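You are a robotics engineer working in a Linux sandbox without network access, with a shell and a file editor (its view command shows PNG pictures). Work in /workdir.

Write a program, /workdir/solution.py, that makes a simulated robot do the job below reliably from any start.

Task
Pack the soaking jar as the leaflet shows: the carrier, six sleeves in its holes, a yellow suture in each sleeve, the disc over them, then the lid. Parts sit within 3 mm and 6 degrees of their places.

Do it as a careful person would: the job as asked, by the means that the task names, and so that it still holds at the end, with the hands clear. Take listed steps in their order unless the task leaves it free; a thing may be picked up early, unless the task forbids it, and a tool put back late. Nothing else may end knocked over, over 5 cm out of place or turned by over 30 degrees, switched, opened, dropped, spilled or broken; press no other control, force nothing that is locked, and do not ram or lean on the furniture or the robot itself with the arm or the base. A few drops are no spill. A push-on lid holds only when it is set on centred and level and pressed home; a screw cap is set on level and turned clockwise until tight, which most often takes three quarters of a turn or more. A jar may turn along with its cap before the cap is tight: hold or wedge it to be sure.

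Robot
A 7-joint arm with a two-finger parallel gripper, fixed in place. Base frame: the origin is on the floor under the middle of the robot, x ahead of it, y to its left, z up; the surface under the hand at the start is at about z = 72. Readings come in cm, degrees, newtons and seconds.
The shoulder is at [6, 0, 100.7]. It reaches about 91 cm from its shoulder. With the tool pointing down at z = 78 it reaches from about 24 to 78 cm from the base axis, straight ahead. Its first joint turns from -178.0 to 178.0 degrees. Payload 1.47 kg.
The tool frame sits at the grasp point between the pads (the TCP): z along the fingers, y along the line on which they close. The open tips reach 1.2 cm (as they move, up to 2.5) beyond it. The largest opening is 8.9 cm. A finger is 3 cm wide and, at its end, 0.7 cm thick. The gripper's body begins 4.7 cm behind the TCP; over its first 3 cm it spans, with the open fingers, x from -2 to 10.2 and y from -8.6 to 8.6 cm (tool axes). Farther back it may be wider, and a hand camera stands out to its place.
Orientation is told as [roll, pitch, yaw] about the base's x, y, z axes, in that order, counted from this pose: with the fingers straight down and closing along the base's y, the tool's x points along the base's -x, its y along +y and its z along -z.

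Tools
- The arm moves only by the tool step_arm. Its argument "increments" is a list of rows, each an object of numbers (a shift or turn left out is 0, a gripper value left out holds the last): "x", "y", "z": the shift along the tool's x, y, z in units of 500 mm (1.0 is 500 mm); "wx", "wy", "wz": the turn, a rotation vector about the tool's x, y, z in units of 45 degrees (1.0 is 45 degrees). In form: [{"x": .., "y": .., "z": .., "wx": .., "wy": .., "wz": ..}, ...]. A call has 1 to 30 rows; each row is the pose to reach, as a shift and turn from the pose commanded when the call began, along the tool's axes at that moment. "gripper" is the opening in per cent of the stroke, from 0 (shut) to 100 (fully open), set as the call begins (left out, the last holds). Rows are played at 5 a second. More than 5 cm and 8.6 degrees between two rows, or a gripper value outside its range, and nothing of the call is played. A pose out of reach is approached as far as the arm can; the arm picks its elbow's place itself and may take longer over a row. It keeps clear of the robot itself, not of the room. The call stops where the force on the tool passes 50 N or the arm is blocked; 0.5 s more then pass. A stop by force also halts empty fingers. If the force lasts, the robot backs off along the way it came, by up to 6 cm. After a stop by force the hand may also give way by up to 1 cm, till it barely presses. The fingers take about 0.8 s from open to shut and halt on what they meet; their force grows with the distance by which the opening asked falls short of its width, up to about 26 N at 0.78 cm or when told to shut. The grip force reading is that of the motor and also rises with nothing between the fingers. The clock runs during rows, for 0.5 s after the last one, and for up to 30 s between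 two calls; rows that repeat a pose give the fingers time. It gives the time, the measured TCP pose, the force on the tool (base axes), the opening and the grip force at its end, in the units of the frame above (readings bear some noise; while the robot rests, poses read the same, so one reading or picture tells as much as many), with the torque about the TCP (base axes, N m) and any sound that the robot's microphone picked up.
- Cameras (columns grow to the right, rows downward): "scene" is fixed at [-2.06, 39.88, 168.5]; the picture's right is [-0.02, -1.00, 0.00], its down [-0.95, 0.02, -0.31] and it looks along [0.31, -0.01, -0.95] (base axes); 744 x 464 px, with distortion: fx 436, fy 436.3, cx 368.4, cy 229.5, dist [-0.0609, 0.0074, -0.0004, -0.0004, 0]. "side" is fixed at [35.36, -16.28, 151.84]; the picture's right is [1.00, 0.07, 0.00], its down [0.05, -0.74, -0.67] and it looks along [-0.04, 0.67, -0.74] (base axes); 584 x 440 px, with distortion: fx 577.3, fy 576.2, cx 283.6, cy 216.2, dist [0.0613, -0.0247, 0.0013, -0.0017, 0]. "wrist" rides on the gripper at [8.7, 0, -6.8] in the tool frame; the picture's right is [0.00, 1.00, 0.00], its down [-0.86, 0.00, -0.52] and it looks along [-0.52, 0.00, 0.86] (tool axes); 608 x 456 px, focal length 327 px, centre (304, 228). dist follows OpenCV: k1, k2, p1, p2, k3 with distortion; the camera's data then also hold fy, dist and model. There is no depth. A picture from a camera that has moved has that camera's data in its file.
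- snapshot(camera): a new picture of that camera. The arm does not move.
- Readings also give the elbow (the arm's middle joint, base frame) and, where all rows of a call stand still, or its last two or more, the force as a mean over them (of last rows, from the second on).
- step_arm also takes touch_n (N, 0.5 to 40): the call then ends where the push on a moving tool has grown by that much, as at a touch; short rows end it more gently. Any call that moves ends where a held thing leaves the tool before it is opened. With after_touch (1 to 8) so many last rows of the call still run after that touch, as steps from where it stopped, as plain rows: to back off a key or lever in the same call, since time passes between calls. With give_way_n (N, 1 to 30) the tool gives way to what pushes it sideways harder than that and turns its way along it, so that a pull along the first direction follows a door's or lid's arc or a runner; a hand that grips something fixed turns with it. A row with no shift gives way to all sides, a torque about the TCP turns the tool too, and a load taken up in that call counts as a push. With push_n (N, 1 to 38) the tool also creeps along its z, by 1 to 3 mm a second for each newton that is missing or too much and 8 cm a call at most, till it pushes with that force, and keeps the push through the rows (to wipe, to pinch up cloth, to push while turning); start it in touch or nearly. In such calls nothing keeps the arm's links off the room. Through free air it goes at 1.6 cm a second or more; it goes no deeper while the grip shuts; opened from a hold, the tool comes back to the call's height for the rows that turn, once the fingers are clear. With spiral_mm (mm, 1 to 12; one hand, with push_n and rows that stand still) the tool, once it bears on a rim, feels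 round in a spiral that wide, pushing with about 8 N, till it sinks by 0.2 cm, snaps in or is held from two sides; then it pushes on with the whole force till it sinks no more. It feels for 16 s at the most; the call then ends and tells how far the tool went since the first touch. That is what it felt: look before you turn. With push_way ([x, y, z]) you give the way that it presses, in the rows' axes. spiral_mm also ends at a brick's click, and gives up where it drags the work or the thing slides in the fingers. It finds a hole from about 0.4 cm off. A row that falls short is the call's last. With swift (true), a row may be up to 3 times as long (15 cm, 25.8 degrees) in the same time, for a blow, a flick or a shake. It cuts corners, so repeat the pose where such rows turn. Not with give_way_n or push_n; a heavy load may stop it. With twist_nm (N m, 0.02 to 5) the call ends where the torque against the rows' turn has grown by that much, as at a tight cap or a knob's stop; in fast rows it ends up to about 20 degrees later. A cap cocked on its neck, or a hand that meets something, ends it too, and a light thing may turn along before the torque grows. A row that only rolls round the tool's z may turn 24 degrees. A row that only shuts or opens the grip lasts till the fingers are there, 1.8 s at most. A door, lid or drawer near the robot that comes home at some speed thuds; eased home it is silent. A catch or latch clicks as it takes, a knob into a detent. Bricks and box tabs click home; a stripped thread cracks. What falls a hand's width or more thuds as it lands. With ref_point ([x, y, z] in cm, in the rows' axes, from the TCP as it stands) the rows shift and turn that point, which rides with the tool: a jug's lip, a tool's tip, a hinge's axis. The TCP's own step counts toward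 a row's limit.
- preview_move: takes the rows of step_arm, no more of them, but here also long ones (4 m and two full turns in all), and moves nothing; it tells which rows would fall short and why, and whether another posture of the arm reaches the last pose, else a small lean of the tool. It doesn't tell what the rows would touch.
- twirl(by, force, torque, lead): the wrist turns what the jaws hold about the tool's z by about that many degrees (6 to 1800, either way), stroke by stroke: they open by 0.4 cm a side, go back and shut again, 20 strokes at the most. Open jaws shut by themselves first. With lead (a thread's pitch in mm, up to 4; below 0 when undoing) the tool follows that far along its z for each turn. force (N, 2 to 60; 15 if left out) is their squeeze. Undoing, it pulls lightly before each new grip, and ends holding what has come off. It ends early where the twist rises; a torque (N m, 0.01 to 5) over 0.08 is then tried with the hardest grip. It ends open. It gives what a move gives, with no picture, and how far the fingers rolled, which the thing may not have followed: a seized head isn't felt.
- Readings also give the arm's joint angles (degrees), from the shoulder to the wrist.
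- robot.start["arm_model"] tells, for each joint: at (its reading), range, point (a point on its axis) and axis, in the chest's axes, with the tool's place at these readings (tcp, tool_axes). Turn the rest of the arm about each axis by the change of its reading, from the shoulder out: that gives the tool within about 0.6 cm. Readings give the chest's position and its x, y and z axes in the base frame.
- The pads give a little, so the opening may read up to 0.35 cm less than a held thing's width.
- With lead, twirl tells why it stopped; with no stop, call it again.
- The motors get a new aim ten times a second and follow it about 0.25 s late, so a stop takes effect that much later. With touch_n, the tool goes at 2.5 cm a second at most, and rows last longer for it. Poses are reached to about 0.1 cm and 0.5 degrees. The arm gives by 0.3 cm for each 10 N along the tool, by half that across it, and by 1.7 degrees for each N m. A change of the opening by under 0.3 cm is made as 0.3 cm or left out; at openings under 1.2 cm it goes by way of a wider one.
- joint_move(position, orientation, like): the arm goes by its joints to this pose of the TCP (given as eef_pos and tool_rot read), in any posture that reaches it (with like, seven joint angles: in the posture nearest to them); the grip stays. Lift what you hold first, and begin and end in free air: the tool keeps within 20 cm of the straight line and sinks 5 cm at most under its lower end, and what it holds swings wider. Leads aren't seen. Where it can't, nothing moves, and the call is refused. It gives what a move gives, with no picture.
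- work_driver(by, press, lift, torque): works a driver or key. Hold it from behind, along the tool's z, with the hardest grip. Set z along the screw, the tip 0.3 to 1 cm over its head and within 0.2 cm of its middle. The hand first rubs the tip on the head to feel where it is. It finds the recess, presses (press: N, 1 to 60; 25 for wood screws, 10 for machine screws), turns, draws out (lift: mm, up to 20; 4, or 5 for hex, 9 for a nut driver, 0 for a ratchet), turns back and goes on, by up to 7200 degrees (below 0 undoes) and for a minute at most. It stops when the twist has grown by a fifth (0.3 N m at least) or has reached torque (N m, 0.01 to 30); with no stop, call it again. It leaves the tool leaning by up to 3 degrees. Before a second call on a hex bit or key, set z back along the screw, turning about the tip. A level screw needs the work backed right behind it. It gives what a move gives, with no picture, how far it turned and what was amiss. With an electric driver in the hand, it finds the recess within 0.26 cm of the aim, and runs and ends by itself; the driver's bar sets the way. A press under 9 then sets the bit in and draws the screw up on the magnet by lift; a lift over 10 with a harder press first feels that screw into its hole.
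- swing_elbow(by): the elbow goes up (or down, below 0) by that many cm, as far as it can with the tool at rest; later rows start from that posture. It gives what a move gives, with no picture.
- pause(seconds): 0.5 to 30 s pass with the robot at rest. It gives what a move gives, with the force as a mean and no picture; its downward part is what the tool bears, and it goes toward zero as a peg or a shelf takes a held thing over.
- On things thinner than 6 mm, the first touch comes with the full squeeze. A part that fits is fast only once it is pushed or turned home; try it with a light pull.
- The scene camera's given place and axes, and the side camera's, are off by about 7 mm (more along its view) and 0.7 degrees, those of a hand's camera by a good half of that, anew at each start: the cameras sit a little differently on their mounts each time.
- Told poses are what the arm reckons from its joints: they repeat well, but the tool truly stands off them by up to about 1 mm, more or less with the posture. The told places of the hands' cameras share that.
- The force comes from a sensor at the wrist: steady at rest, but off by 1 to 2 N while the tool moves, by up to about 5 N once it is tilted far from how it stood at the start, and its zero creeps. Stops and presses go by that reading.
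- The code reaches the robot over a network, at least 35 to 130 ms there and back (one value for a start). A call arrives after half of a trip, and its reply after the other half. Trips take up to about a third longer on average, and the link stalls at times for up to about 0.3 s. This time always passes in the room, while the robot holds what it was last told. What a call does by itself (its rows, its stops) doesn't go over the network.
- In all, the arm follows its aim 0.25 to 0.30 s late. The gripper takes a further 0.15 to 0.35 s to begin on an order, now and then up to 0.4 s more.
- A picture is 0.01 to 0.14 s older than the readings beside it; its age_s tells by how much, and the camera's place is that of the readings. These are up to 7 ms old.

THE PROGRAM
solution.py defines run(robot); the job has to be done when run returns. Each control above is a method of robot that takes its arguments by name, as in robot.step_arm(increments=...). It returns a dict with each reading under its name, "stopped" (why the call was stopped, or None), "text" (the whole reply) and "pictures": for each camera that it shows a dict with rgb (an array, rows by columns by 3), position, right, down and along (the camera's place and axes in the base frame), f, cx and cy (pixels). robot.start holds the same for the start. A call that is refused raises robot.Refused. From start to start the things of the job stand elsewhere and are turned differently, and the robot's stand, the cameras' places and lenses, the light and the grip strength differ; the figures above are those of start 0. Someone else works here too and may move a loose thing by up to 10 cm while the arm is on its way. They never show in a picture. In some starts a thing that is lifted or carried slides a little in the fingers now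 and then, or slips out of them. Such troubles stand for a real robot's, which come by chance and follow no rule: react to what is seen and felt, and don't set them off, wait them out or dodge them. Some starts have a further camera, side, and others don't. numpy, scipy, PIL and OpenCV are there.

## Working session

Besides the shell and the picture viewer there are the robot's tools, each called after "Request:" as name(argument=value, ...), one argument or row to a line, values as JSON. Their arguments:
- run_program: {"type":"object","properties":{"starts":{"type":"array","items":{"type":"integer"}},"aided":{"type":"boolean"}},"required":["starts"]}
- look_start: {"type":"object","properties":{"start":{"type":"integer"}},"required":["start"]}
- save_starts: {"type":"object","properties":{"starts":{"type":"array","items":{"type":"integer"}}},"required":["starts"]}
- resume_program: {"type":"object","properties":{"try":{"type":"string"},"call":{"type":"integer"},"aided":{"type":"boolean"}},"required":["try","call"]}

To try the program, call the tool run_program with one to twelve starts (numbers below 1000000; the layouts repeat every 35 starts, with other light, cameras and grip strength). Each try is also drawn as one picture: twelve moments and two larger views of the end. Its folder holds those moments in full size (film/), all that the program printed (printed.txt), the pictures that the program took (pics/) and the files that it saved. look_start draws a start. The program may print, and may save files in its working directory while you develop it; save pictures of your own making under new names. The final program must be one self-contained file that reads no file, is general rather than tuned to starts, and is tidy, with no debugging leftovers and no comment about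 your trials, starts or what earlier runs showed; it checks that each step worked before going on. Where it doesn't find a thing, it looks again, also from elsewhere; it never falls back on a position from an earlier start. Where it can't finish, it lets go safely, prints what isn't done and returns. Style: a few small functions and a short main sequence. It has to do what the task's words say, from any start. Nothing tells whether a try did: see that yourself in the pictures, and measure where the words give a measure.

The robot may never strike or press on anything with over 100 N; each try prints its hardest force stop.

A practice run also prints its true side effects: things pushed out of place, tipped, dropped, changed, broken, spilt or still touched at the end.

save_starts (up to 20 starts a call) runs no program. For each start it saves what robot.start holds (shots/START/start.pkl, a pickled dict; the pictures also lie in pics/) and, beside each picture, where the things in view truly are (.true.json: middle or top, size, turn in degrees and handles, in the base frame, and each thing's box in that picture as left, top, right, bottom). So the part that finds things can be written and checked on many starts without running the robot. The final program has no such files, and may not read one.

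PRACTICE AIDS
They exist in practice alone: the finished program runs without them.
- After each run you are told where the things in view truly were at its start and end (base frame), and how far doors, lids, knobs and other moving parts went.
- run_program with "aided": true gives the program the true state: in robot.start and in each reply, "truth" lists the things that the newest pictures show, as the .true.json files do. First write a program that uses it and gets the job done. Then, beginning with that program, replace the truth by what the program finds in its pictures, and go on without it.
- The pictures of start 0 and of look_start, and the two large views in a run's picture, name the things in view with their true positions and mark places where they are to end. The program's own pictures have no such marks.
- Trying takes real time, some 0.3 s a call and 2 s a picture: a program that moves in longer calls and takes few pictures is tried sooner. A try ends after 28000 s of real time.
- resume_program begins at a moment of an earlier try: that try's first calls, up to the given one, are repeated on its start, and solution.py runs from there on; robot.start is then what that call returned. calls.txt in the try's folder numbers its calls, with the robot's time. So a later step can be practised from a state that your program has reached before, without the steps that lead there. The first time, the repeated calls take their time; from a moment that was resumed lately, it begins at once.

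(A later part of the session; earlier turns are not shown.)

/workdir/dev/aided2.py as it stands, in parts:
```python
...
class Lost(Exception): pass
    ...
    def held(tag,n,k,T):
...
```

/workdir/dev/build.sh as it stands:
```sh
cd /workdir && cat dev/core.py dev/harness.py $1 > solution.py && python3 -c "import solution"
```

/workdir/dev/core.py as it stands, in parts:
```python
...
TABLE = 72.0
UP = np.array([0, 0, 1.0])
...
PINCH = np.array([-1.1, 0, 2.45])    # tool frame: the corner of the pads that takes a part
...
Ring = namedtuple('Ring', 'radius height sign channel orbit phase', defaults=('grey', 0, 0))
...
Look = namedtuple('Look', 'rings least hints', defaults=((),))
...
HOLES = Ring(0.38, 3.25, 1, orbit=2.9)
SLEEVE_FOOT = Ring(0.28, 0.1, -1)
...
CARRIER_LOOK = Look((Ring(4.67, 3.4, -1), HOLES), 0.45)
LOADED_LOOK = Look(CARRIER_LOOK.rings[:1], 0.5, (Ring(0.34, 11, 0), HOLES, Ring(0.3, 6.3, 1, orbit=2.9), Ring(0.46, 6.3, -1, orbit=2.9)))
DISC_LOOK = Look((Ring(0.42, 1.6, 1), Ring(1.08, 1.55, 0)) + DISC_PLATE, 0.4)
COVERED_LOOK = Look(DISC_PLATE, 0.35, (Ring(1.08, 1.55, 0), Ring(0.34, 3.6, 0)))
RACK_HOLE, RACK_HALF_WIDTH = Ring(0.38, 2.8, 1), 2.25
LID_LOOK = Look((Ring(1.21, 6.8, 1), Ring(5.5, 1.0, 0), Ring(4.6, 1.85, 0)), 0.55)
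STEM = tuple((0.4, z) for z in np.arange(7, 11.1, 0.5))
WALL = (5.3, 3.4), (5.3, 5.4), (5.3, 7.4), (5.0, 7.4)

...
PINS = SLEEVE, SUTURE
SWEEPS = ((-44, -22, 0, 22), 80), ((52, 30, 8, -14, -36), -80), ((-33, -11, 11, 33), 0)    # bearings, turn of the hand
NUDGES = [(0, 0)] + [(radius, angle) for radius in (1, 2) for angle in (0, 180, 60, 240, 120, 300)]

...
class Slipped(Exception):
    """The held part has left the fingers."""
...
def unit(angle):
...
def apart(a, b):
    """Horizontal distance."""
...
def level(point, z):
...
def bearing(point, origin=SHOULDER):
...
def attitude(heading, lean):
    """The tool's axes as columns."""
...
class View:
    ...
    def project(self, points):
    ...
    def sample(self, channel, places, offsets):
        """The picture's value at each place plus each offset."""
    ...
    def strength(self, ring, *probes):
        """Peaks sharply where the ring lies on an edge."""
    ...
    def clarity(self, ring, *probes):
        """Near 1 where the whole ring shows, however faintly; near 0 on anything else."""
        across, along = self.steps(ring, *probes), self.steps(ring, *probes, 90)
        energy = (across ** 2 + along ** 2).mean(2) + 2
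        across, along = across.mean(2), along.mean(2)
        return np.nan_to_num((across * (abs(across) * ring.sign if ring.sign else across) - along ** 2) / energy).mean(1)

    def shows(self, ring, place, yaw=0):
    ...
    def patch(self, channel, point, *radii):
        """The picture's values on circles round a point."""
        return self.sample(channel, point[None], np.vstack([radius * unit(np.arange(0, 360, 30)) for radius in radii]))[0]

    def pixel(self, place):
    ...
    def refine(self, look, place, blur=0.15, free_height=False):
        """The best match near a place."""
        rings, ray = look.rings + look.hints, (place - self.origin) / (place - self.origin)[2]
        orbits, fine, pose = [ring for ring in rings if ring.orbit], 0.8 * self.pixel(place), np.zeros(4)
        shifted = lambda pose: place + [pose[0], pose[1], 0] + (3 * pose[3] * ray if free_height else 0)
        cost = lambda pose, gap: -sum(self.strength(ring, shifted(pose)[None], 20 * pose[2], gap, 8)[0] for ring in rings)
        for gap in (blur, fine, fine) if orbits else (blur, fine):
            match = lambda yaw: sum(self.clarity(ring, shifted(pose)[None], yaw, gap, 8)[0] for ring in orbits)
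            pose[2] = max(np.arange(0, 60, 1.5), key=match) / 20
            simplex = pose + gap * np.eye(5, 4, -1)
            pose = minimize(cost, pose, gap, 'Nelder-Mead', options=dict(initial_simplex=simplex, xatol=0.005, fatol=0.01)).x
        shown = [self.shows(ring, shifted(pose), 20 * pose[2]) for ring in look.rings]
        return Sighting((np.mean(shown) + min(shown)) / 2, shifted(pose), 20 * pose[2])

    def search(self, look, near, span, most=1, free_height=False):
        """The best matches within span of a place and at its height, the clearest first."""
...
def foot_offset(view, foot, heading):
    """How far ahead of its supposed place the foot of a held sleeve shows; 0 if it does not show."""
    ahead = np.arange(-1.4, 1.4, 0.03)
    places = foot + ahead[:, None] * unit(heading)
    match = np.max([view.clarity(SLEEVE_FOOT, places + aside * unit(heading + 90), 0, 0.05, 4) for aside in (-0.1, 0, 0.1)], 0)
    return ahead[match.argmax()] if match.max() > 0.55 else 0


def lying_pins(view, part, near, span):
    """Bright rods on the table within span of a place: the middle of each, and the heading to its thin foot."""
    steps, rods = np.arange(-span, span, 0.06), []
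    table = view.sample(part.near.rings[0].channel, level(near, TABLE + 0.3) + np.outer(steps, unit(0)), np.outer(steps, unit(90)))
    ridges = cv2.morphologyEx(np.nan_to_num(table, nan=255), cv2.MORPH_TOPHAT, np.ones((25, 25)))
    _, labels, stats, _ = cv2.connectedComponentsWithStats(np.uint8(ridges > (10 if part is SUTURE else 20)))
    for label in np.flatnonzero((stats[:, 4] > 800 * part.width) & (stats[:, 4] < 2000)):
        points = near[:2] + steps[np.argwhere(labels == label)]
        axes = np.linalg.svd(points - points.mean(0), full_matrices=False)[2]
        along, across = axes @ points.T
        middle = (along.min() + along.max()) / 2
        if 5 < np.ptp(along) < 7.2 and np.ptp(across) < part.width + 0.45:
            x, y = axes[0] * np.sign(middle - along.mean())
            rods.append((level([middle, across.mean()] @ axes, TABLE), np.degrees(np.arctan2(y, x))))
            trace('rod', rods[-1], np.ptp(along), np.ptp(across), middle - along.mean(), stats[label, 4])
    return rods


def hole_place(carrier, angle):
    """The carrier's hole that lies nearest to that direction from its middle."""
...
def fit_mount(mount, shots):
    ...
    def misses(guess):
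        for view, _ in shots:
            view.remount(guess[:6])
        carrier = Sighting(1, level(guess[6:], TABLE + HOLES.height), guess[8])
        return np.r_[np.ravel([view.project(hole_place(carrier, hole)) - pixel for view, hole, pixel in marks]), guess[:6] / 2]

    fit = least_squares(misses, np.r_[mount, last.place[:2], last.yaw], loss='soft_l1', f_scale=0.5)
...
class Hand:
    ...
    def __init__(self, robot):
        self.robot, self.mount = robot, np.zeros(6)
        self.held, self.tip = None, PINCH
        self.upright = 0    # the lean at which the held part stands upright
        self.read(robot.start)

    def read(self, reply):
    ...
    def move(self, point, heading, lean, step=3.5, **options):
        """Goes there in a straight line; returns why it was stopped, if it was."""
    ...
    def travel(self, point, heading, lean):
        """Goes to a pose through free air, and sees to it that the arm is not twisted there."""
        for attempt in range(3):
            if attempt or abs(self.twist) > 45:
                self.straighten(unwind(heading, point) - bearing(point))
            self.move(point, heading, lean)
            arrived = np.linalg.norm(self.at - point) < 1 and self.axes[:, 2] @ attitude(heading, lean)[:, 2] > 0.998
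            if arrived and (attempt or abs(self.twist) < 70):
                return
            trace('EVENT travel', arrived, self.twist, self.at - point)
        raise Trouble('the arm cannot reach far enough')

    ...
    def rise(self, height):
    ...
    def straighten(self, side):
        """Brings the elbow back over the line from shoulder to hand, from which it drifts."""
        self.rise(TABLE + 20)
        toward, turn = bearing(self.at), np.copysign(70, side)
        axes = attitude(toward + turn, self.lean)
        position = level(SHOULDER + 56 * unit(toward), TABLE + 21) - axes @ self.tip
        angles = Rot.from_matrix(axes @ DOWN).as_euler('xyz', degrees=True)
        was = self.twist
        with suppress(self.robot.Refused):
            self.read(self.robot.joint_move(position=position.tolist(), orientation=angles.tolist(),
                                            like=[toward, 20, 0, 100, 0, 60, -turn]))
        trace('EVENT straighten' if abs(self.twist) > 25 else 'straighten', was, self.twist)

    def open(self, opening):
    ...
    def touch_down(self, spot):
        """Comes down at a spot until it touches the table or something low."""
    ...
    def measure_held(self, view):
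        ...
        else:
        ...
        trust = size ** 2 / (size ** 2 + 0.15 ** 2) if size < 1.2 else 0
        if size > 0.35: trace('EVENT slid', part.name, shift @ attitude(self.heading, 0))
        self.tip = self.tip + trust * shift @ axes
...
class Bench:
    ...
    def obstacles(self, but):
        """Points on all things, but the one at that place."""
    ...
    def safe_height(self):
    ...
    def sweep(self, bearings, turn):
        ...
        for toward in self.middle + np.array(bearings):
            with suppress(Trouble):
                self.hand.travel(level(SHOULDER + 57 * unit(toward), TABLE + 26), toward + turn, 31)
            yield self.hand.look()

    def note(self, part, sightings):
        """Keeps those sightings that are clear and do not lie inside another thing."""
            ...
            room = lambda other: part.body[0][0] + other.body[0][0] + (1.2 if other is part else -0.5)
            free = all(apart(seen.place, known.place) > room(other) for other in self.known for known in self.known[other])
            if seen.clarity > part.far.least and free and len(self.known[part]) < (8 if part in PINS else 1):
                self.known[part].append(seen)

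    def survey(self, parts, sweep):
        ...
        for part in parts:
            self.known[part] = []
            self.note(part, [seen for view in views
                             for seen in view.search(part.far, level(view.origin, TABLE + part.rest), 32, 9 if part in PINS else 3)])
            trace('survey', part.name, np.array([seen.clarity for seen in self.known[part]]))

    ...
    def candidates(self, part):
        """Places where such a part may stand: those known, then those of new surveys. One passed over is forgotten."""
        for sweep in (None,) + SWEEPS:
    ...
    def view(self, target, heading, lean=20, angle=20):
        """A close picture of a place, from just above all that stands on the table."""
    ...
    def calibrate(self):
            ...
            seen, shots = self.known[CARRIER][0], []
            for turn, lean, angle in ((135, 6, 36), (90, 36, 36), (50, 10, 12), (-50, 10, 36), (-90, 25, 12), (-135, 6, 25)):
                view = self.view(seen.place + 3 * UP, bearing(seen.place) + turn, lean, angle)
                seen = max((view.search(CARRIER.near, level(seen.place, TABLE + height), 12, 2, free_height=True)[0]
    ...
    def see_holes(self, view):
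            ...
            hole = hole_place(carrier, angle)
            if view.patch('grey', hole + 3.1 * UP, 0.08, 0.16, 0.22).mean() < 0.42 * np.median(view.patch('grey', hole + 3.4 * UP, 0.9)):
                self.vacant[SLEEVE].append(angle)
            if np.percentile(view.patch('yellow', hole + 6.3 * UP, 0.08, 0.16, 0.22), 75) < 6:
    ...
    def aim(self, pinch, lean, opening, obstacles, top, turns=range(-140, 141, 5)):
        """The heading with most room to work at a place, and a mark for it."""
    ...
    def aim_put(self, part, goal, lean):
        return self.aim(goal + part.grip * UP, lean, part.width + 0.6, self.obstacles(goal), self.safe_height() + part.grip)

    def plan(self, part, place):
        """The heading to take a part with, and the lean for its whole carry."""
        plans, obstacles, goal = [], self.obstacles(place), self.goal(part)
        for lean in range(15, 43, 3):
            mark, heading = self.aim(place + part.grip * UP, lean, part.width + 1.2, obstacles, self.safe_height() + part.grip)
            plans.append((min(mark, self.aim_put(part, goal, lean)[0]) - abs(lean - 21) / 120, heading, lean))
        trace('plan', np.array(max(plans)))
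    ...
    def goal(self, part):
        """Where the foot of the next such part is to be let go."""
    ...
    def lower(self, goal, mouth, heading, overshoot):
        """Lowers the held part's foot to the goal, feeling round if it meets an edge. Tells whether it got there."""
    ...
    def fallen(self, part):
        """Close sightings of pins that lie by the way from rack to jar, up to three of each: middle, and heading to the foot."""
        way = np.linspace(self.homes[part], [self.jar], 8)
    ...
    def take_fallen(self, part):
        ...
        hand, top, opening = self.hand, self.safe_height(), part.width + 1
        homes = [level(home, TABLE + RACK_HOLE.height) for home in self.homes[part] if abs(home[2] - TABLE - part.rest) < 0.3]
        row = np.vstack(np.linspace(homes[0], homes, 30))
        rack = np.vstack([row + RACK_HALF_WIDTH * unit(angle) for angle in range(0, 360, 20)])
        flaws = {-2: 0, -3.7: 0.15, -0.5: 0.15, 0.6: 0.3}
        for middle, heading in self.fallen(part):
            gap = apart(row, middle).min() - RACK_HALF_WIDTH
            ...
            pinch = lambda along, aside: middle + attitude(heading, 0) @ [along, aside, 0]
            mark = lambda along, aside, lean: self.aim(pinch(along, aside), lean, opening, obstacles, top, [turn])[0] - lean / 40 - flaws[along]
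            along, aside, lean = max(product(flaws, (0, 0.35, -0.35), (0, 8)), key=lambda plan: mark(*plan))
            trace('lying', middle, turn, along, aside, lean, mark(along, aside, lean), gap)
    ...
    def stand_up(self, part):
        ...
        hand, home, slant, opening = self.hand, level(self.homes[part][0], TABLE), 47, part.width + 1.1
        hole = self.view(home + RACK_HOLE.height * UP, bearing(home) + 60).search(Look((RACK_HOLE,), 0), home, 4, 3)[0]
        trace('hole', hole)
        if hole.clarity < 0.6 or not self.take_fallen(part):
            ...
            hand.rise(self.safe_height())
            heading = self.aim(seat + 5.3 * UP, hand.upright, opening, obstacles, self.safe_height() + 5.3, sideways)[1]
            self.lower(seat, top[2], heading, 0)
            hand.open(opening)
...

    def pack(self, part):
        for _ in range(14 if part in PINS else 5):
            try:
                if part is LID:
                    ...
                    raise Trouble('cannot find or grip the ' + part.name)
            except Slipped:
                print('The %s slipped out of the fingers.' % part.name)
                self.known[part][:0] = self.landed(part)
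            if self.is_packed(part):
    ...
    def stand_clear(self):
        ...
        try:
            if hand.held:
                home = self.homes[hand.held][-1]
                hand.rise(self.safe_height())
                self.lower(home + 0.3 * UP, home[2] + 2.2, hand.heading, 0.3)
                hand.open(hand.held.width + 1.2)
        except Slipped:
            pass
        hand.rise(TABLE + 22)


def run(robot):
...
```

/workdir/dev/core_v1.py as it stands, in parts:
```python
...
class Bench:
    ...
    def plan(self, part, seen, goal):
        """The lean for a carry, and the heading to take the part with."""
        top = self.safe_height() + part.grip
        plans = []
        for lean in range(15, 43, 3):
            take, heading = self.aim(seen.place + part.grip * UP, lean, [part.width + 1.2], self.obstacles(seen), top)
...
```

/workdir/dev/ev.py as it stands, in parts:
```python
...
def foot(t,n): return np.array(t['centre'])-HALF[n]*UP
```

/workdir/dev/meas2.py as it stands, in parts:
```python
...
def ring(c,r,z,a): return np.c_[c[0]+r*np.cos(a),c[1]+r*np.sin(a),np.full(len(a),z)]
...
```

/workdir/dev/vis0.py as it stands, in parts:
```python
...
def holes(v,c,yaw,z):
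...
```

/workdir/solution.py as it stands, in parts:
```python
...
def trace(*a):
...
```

```bash
cd /workdir; python3 - <<'E'
s=open('dev/core.py').read()
def rep(a,b):
    global s
    assert s.count(a)==1,a
    s=s.replace(a,b)
rep("""LOADED_LOOK = Look(CARRIER_LOOK.rings[:1], 0.5, (Ring(0.34, 11, 0), HOLES, Ring(0.3, 6.3, 1, orbit=2.9), Ring(0.46, 6.3, -1, orbit=2.9)))
""","""LOADED_LOOK = Look(CARRIER_LOOK.rings[:1], 0.5,
                   (Ring(0.34, 11, 0), HOLES, Ring(0.3, 6.3, 1, orbit=2.9), Ring(0.46, 6.3, -1, orbit=2.9)))
""")
rep("""RACK_HOLE, RACK_HALF_WIDTH = Ring(0.38, 2.8, 1), 2.25
LID_LOOK = Look((Ring(1.21, 6.8, 1), Ring(5.5, 1.0, 0), Ring(4.6, 1.85, 0)), 0.55)
""","""LID_LOOK = Look((Ring(1.21, 6.8, 1), Ring(5.5, 1.0, 0), Ring(4.6, 1.85, 0)), 0.55)
RACK_HOLE, RACK_HALF_WIDTH = Ring(0.38, 2.8, 1), 2.25
""")
rep("""SWEEPS = ((-44, -22, 0, 22), 80), ((52, 30, 8, -14, -36), -80), ((-33, -11, 11, 33), 0)    # bearings, turn of the hand
NUDGES""","""# Ways to look over the table: bearings from its middle, and the turn of the hand.
SWEEPS = ((-44, -22, 0, 22), 80), ((52, 30, 8, -14, -36), -80), ((-33, -11, 11, 33), 0)
# Where a part feels for its seat: steps from the aim, and their direction.
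NUDGES""")
rep("""        return np.nan_to_num((across * (abs(across) * ring.sign if ring.sign else across) - along ** 2) / energy).mean(1)
""","""        power = across * (abs(across) * ring.sign if ring.sign else across)
        return np.nan_to_num((power - along ** 2) / energy).mean(1)
""")
rep("""        return self.sample(channel, point[None], np.vstack([radius * unit(np.arange(0, 360, 30)) for radius in radii]))[0]
""","""        circles = np.vstack([radius * unit(np.arange(0, 360, 30)) for radius in radii])
        return self.sample(channel, point[None], circles)[0]
""")
rep("""        cost = lambda pose, gap: -sum(self.strength(ring, shifted(pose)[None], 20 * pose[2], gap, 8)[0] for ring in rings)
        for gap in (blur, fine, fine) if orbits else (blur, fine):
            match = lambda yaw: sum(self.clarity(ring, shifted(pose)[None], yaw, gap, 8)[0] for ring in orbits)
            pose[2] = max(np.arange(0, 60, 1.5), key=match) / 20
            simplex = pose + gap * np.eye(5, 4, -1)
            pose = minimize(cost, pose, gap, 'Nelder-Mead', options=dict(initial_simplex=simplex, xatol=0.005, fatol=0.01)).x
""","""        cost = lambda pose: -sum(self.strength(ring, shifted(pose)[None], 20 * pose[2], gap, 8)[0] for ring in rings)
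        match = lambda yaw: sum(self.clarity(ring, shifted(pose)[None], yaw, gap, 8)[0] for ring in orbits)
        for gap in (blur, fine, fine) if orbits else (blur, fine):
            pose[2] = max(np.arange(0, 60, 1.5), key=match) / 20
            options = dict(initial_simplex=pose + gap * np.eye(5, 4, -1), xatol=0.005, fatol=0.01)
            pose = minimize(cost, pose, method='Nelder-Mead', options=options).x
""")
rep("""    match = np.max([view.clarity(SLEEVE_FOOT, places + aside * unit(heading + 90), 0, 0.05, 4) for aside in (-0.1, 0, 0.1)], 0)
""","""    match = np.max([view.clarity(SLEEVE_FOOT, places + aside * unit(heading + 90), 0, 0.05, 4)
                    for aside in (-0.1, 0, 0.1)], 0)
""")
rep("""    table = view.sample(part.near.rings[0].channel, level(near, TABLE + 0.3) + np.outer(steps, unit(0)), np.outer(steps, unit(90)))
""","""    rows, columns = level(near, TABLE + 0.3) + np.outer(steps, unit(0)), np.outer(steps, unit(90))
    table = view.sample(part.near.rings[0].channel, rows, columns)
""")
rep("""        return np.r_[np.ravel([view.project(hole_place(carrier, hole)) - pixel for view, hole, pixel in marks]), guess[:6] / 2]
""","""        pixels = [view.project(hole_place(carrier, hole)) - pixel for view, hole, pixel in marks]
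        return np.r_[np.ravel(pixels), guess[:6] / 2]
""")
rep("""            self.held, self.tip = None, PINCH
            raise Slipped
""","""            lost, self.held, self.tip = self.held, None, PINCH
            raise Slipped(lost.name)
""")
rep("""            except Slipped:
                print('The %s slipped out of the fingers.' % part.name)
""","""            except Slipped as lost:
                print('The %s slipped out of the fingers.' % lost)
""")
rep("""            arrived = np.linalg.norm(self.at - point) < 1 and self.axes[:, 2] @ attitude(heading, lean)[:, 2] > 0.998
""","""            arrived = np.linalg.norm(self.at - point) < 1 and self.axes[:, 2] @ attitude(heading, lean)[:, 2] > 0.998
""")
rep("""        was = self.twist
""","")
rep("""        trace('EVENT straighten' if abs(self.twist) > 25 else 'straighten', was, self.twist)""","""        trace('straighten', self.twist)""")
rep("""        if size > 0.35: trace('EVENT slid', part.name, shift @ attitude(self.heading, 0))""","""        trace('EVENT slid' if size > 0.35 else 'shift', part.name, shift @ attitude(self.heading, 0))""")
rep("""            free = all(apart(seen.place, known.place) > room(other) for other in self.known for known in self.known[other])
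""","""            free = all(apart(seen.place, known.place) > room(other)
                       for other in self.known for known in self.known[other])
""")
rep("""            self.known[part] = []
            self.note(part, [seen for view in views
                             for seen in view.search(part.far, level(view.origin, TABLE + part.rest), 32, 9 if part in PINS else 3)])
""","""            self.known[part], most = [], 9 if part in PINS else 3
            self.note(part, [seen for view in views
                             for seen in view.search(part.far, level(view.origin, TABLE + part.rest), 32, most)])
""")
rep('''        """Places where such a part may stand: those known, then those of new surveys. One passed over is forgotten."""''',
    '''        """Places where such a part may stand: those known, then those of new surveys. Those passed are forgotten."""''')
rep("""            for turn, lean, angle in ((135, 6, 36), (90, 36, 36), (50, 10, 12), (-50, 10, 36), (-90, 25, 12), (-135, 6, 25)):
""","""            for turn, lean, angle in CALIBRATION:
""")
rep("""# Where a part feels for its seat""","""# Views of the carrier: the turn and lean of the hand, and the angle at which the camera sees it.
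CALIBRATION = (135, 6, 36), (90, 36, 36), (50, 10, 12), (-50, 10, 36), (-90, 25, 12), (-135, 6, 25)
# Where a part feels for its seat""")
rep("""            if view.patch('grey', hole + 3.1 * UP, 0.08, 0.16, 0.22).mean() < 0.42 * np.median(view.patch('grey', hole + 3.4 * UP, 0.9)):
""","""            around = np.median(view.patch('grey', hole + 3.4 * UP, 0.9))
            if view.patch('grey', hole + 3.1 * UP, 0.08, 0.16, 0.22).mean() < 0.42 * around:
""")
rep("""        return self.aim(goal + part.grip * UP, lean, part.width + 0.6, self.obstacles(goal), self.safe_height() + part.grip)
""","""        top = self.safe_height() + part.grip
        return self.aim(goal + part.grip * UP, lean, part.width + 0.6, self.obstacles(goal), top)
""")
rep("""        plans, obstacles, goal = [], self.obstacles(place), self.goal(part)
        for lean in range(15, 43, 3):
            mark, heading = self.aim(place + part.grip * UP, lean, part.width + 1.2, obstacles, self.safe_height() + part.grip)
""","""        plans, obstacles, goal, top = [], self.obstacles(place), self.goal(part), self.safe_height() + part.grip
        for lean in range(15, 43, 3):
            mark, heading = self.aim(place + part.grip * UP, lean, part.width + 1.2, obstacles, top)
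""")
rep('''        """Close sightings of pins that lie by the way from rack to jar, up to three of each: middle, and heading to the foot."""''',
    '''        """Close sightings of pins that lie by the way from rack to jar, up to three of each."""''')
rep("""        homes = [level(home, TABLE + RACK_HOLE.height) for home in self.homes[part] if abs(home[2] - TABLE - part.rest) < 0.3]
        row = np.vstack(np.linspace(homes[0], homes, 30))
""","""        holes = [level(home, TABLE + RACK_HOLE.height) for home in self.homes[part]
                 if abs(home[2] - TABLE - part.rest) < 0.3]
        row = np.vstack(np.linspace(holes[0], holes, 30))
""")
rep("""        flaws = {-2: 0, -3.7: 0.15, -0.5: 0.15, 0.6: 0.3}
""","""        flaws = {-2: 0, -3.7: 0.15, -0.5: 0.15, 0.6: 0.3}    # how poor a grip is, by its place along the pin
""")
rep("""            mark = lambda along, aside, lean: self.aim(pinch(along, aside), lean, opening, obstacles, top, [turn])[0] - lean / 40 - flaws[along]
""","""            mark = lambda along, aside, lean: (self.aim(pinch(along, aside), lean, opening, obstacles, top, [turn])[0]
                                               - lean / 40 - flaws[along])
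""")
rep("""        hole = self.view(home + RACK_HOLE.height * UP, bearing(home) + 60).search(Look((RACK_HOLE,), 0), home, 4, 3)[0]
""","""        view = self.view(home + RACK_HOLE.height * UP, bearing(home) + 60)
        hole = view.search(Look((RACK_HOLE,), 0), home, 4, 3)[0]
""")
rep("""            heading = self.aim(seat + 5.3 * UP, hand.upright, opening, obstacles, self.safe_height() + 5.3, sideways)[1]
""","""            _, heading = self.aim(seat + 5.3 * UP, hand.upright, opening, obstacles, self.safe_height() + 5.3, sideways)
""")
rep("""        try:
            if hand.held:
                home = self.homes[hand.held][-1]
                hand.rise(self.safe_height())
                self.lower(home + 0.3 * UP, home[2] + 2.2, hand.heading, 0.3)
                hand.open(hand.held.width + 1.2)
        except Slipped:
            pass
        hand.rise(TABLE + 22)
""","""        with suppress(Slipped):
            if hand.held:
                home = self.homes[hand.held][-1]
                hand.rise(self.safe_height())
                try:
                    self.lower(home + 0.3 * UP, home[2] + 2.2, hand.heading, 0.3)
                except Trouble:
                    hand.touch_down(hand.at)
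                hand.open(hand.held.width + 1.2)
        hand.rise(TABLE + 22)
""")
rep("""    def pack(self, part):
""","""    def pack(self, part):
        \"\"\"Takes and puts such parts until they are seen to be in their seats.\"\"\"
""")
open('dev/core.py','w').write(s)
E
cat > dev/final.sh <<'E'
cd /workdir && grep -v '^ *trace(' dev/core.py > solution.py && python3 -c "import solution" && ! grep -n 'trace\|_ST' solution.py
E
sh dev/final.sh; wc -l solution.py; awk 'length>120{print FILENAME": "FNR": "length}' solution.py; python3 -m pyflakes solution.py 2>&1 | head; sed -n '/^class Bench/,$p' solution.py | sed -n '100,125p'
```

```text
827 solution.py
python3.13: No module named pyflakes
    def find_jar(self, *pose):
        """Looks at the jar from close by, searching for it if it has been moved."""
        for place in self.candidates(self.vessel):
            view = self.view(level(place, TABLE + 4), *pose)
            seen = view.search(self.vessel.near, place, 1.5, 3)[0]
            if seen.clarity > self.vessel.near.least:
                self.known[self.vessel], self.jar = [seen], level(seen.place, TABLE)
                self.rims.append(view.search(RIM_LOOK, self.jar, 0.4)[0].place)
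                return view
        raise Trouble('cannot find the jar')

    def rim(self):
        """The middle of the jar's rim. The glass shows faintly, so the last pictures are taken together."""
        return np.median([place for place in self.rims[-7:] if apart(place, self.jar) < 0.8] or [self.jar], 0)

    def see_holes(self, view):
        """Notes which holes are dark, so lack a sleeve, and which show no yellow."""
        carrier, self.vacant = self.known[self.vessel][0], {SLEEVE: [], SUTURE: []}
        for angle in carrier.yaw + np.arange(0, 360, 60):
            hole = hole_place(carrier, angle)
            around = np.median(view.patch('grey', hole + 3.4 * UP, 0.9))
            if view.patch('grey', hole + 3.1 * UP, 0.08, 0.16, 0.22).mean() < 0.42 * around:
                self.vacant[SLEEVE].append(angle)
            if np.percentile(view.patch('yellow', hole + 6.3 * UP, 0.08, 0.16, 0.22), 75) < 6:
                self.vacant[SUTURE].append(angle)
```

```bash
cd /workdir; python3 - <<'E'
s=open('dev/core.py').read()
a="""                try:
                    self.lower(home + 0.3 * UP, home[2] + 2.2, hand.heading, 0.3)
                except Trouble:
                    hand.touch_down(hand.at)
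"""
b="""                with suppress(Trouble):
                    self.lower(home + 0.3 * UP, home[2] + 2.2, hand.heading, 0)
                hand.move(level(hand.at, TABLE), hand.heading, hand.lean, step=0.3, touch_n=3)
"""
assert a in s
open('dev/core.py','w').write(s.replace(a,b))
E
sh dev/final.sh; cp solution.py dev/final_v1.py
```

```text
(no output)
```

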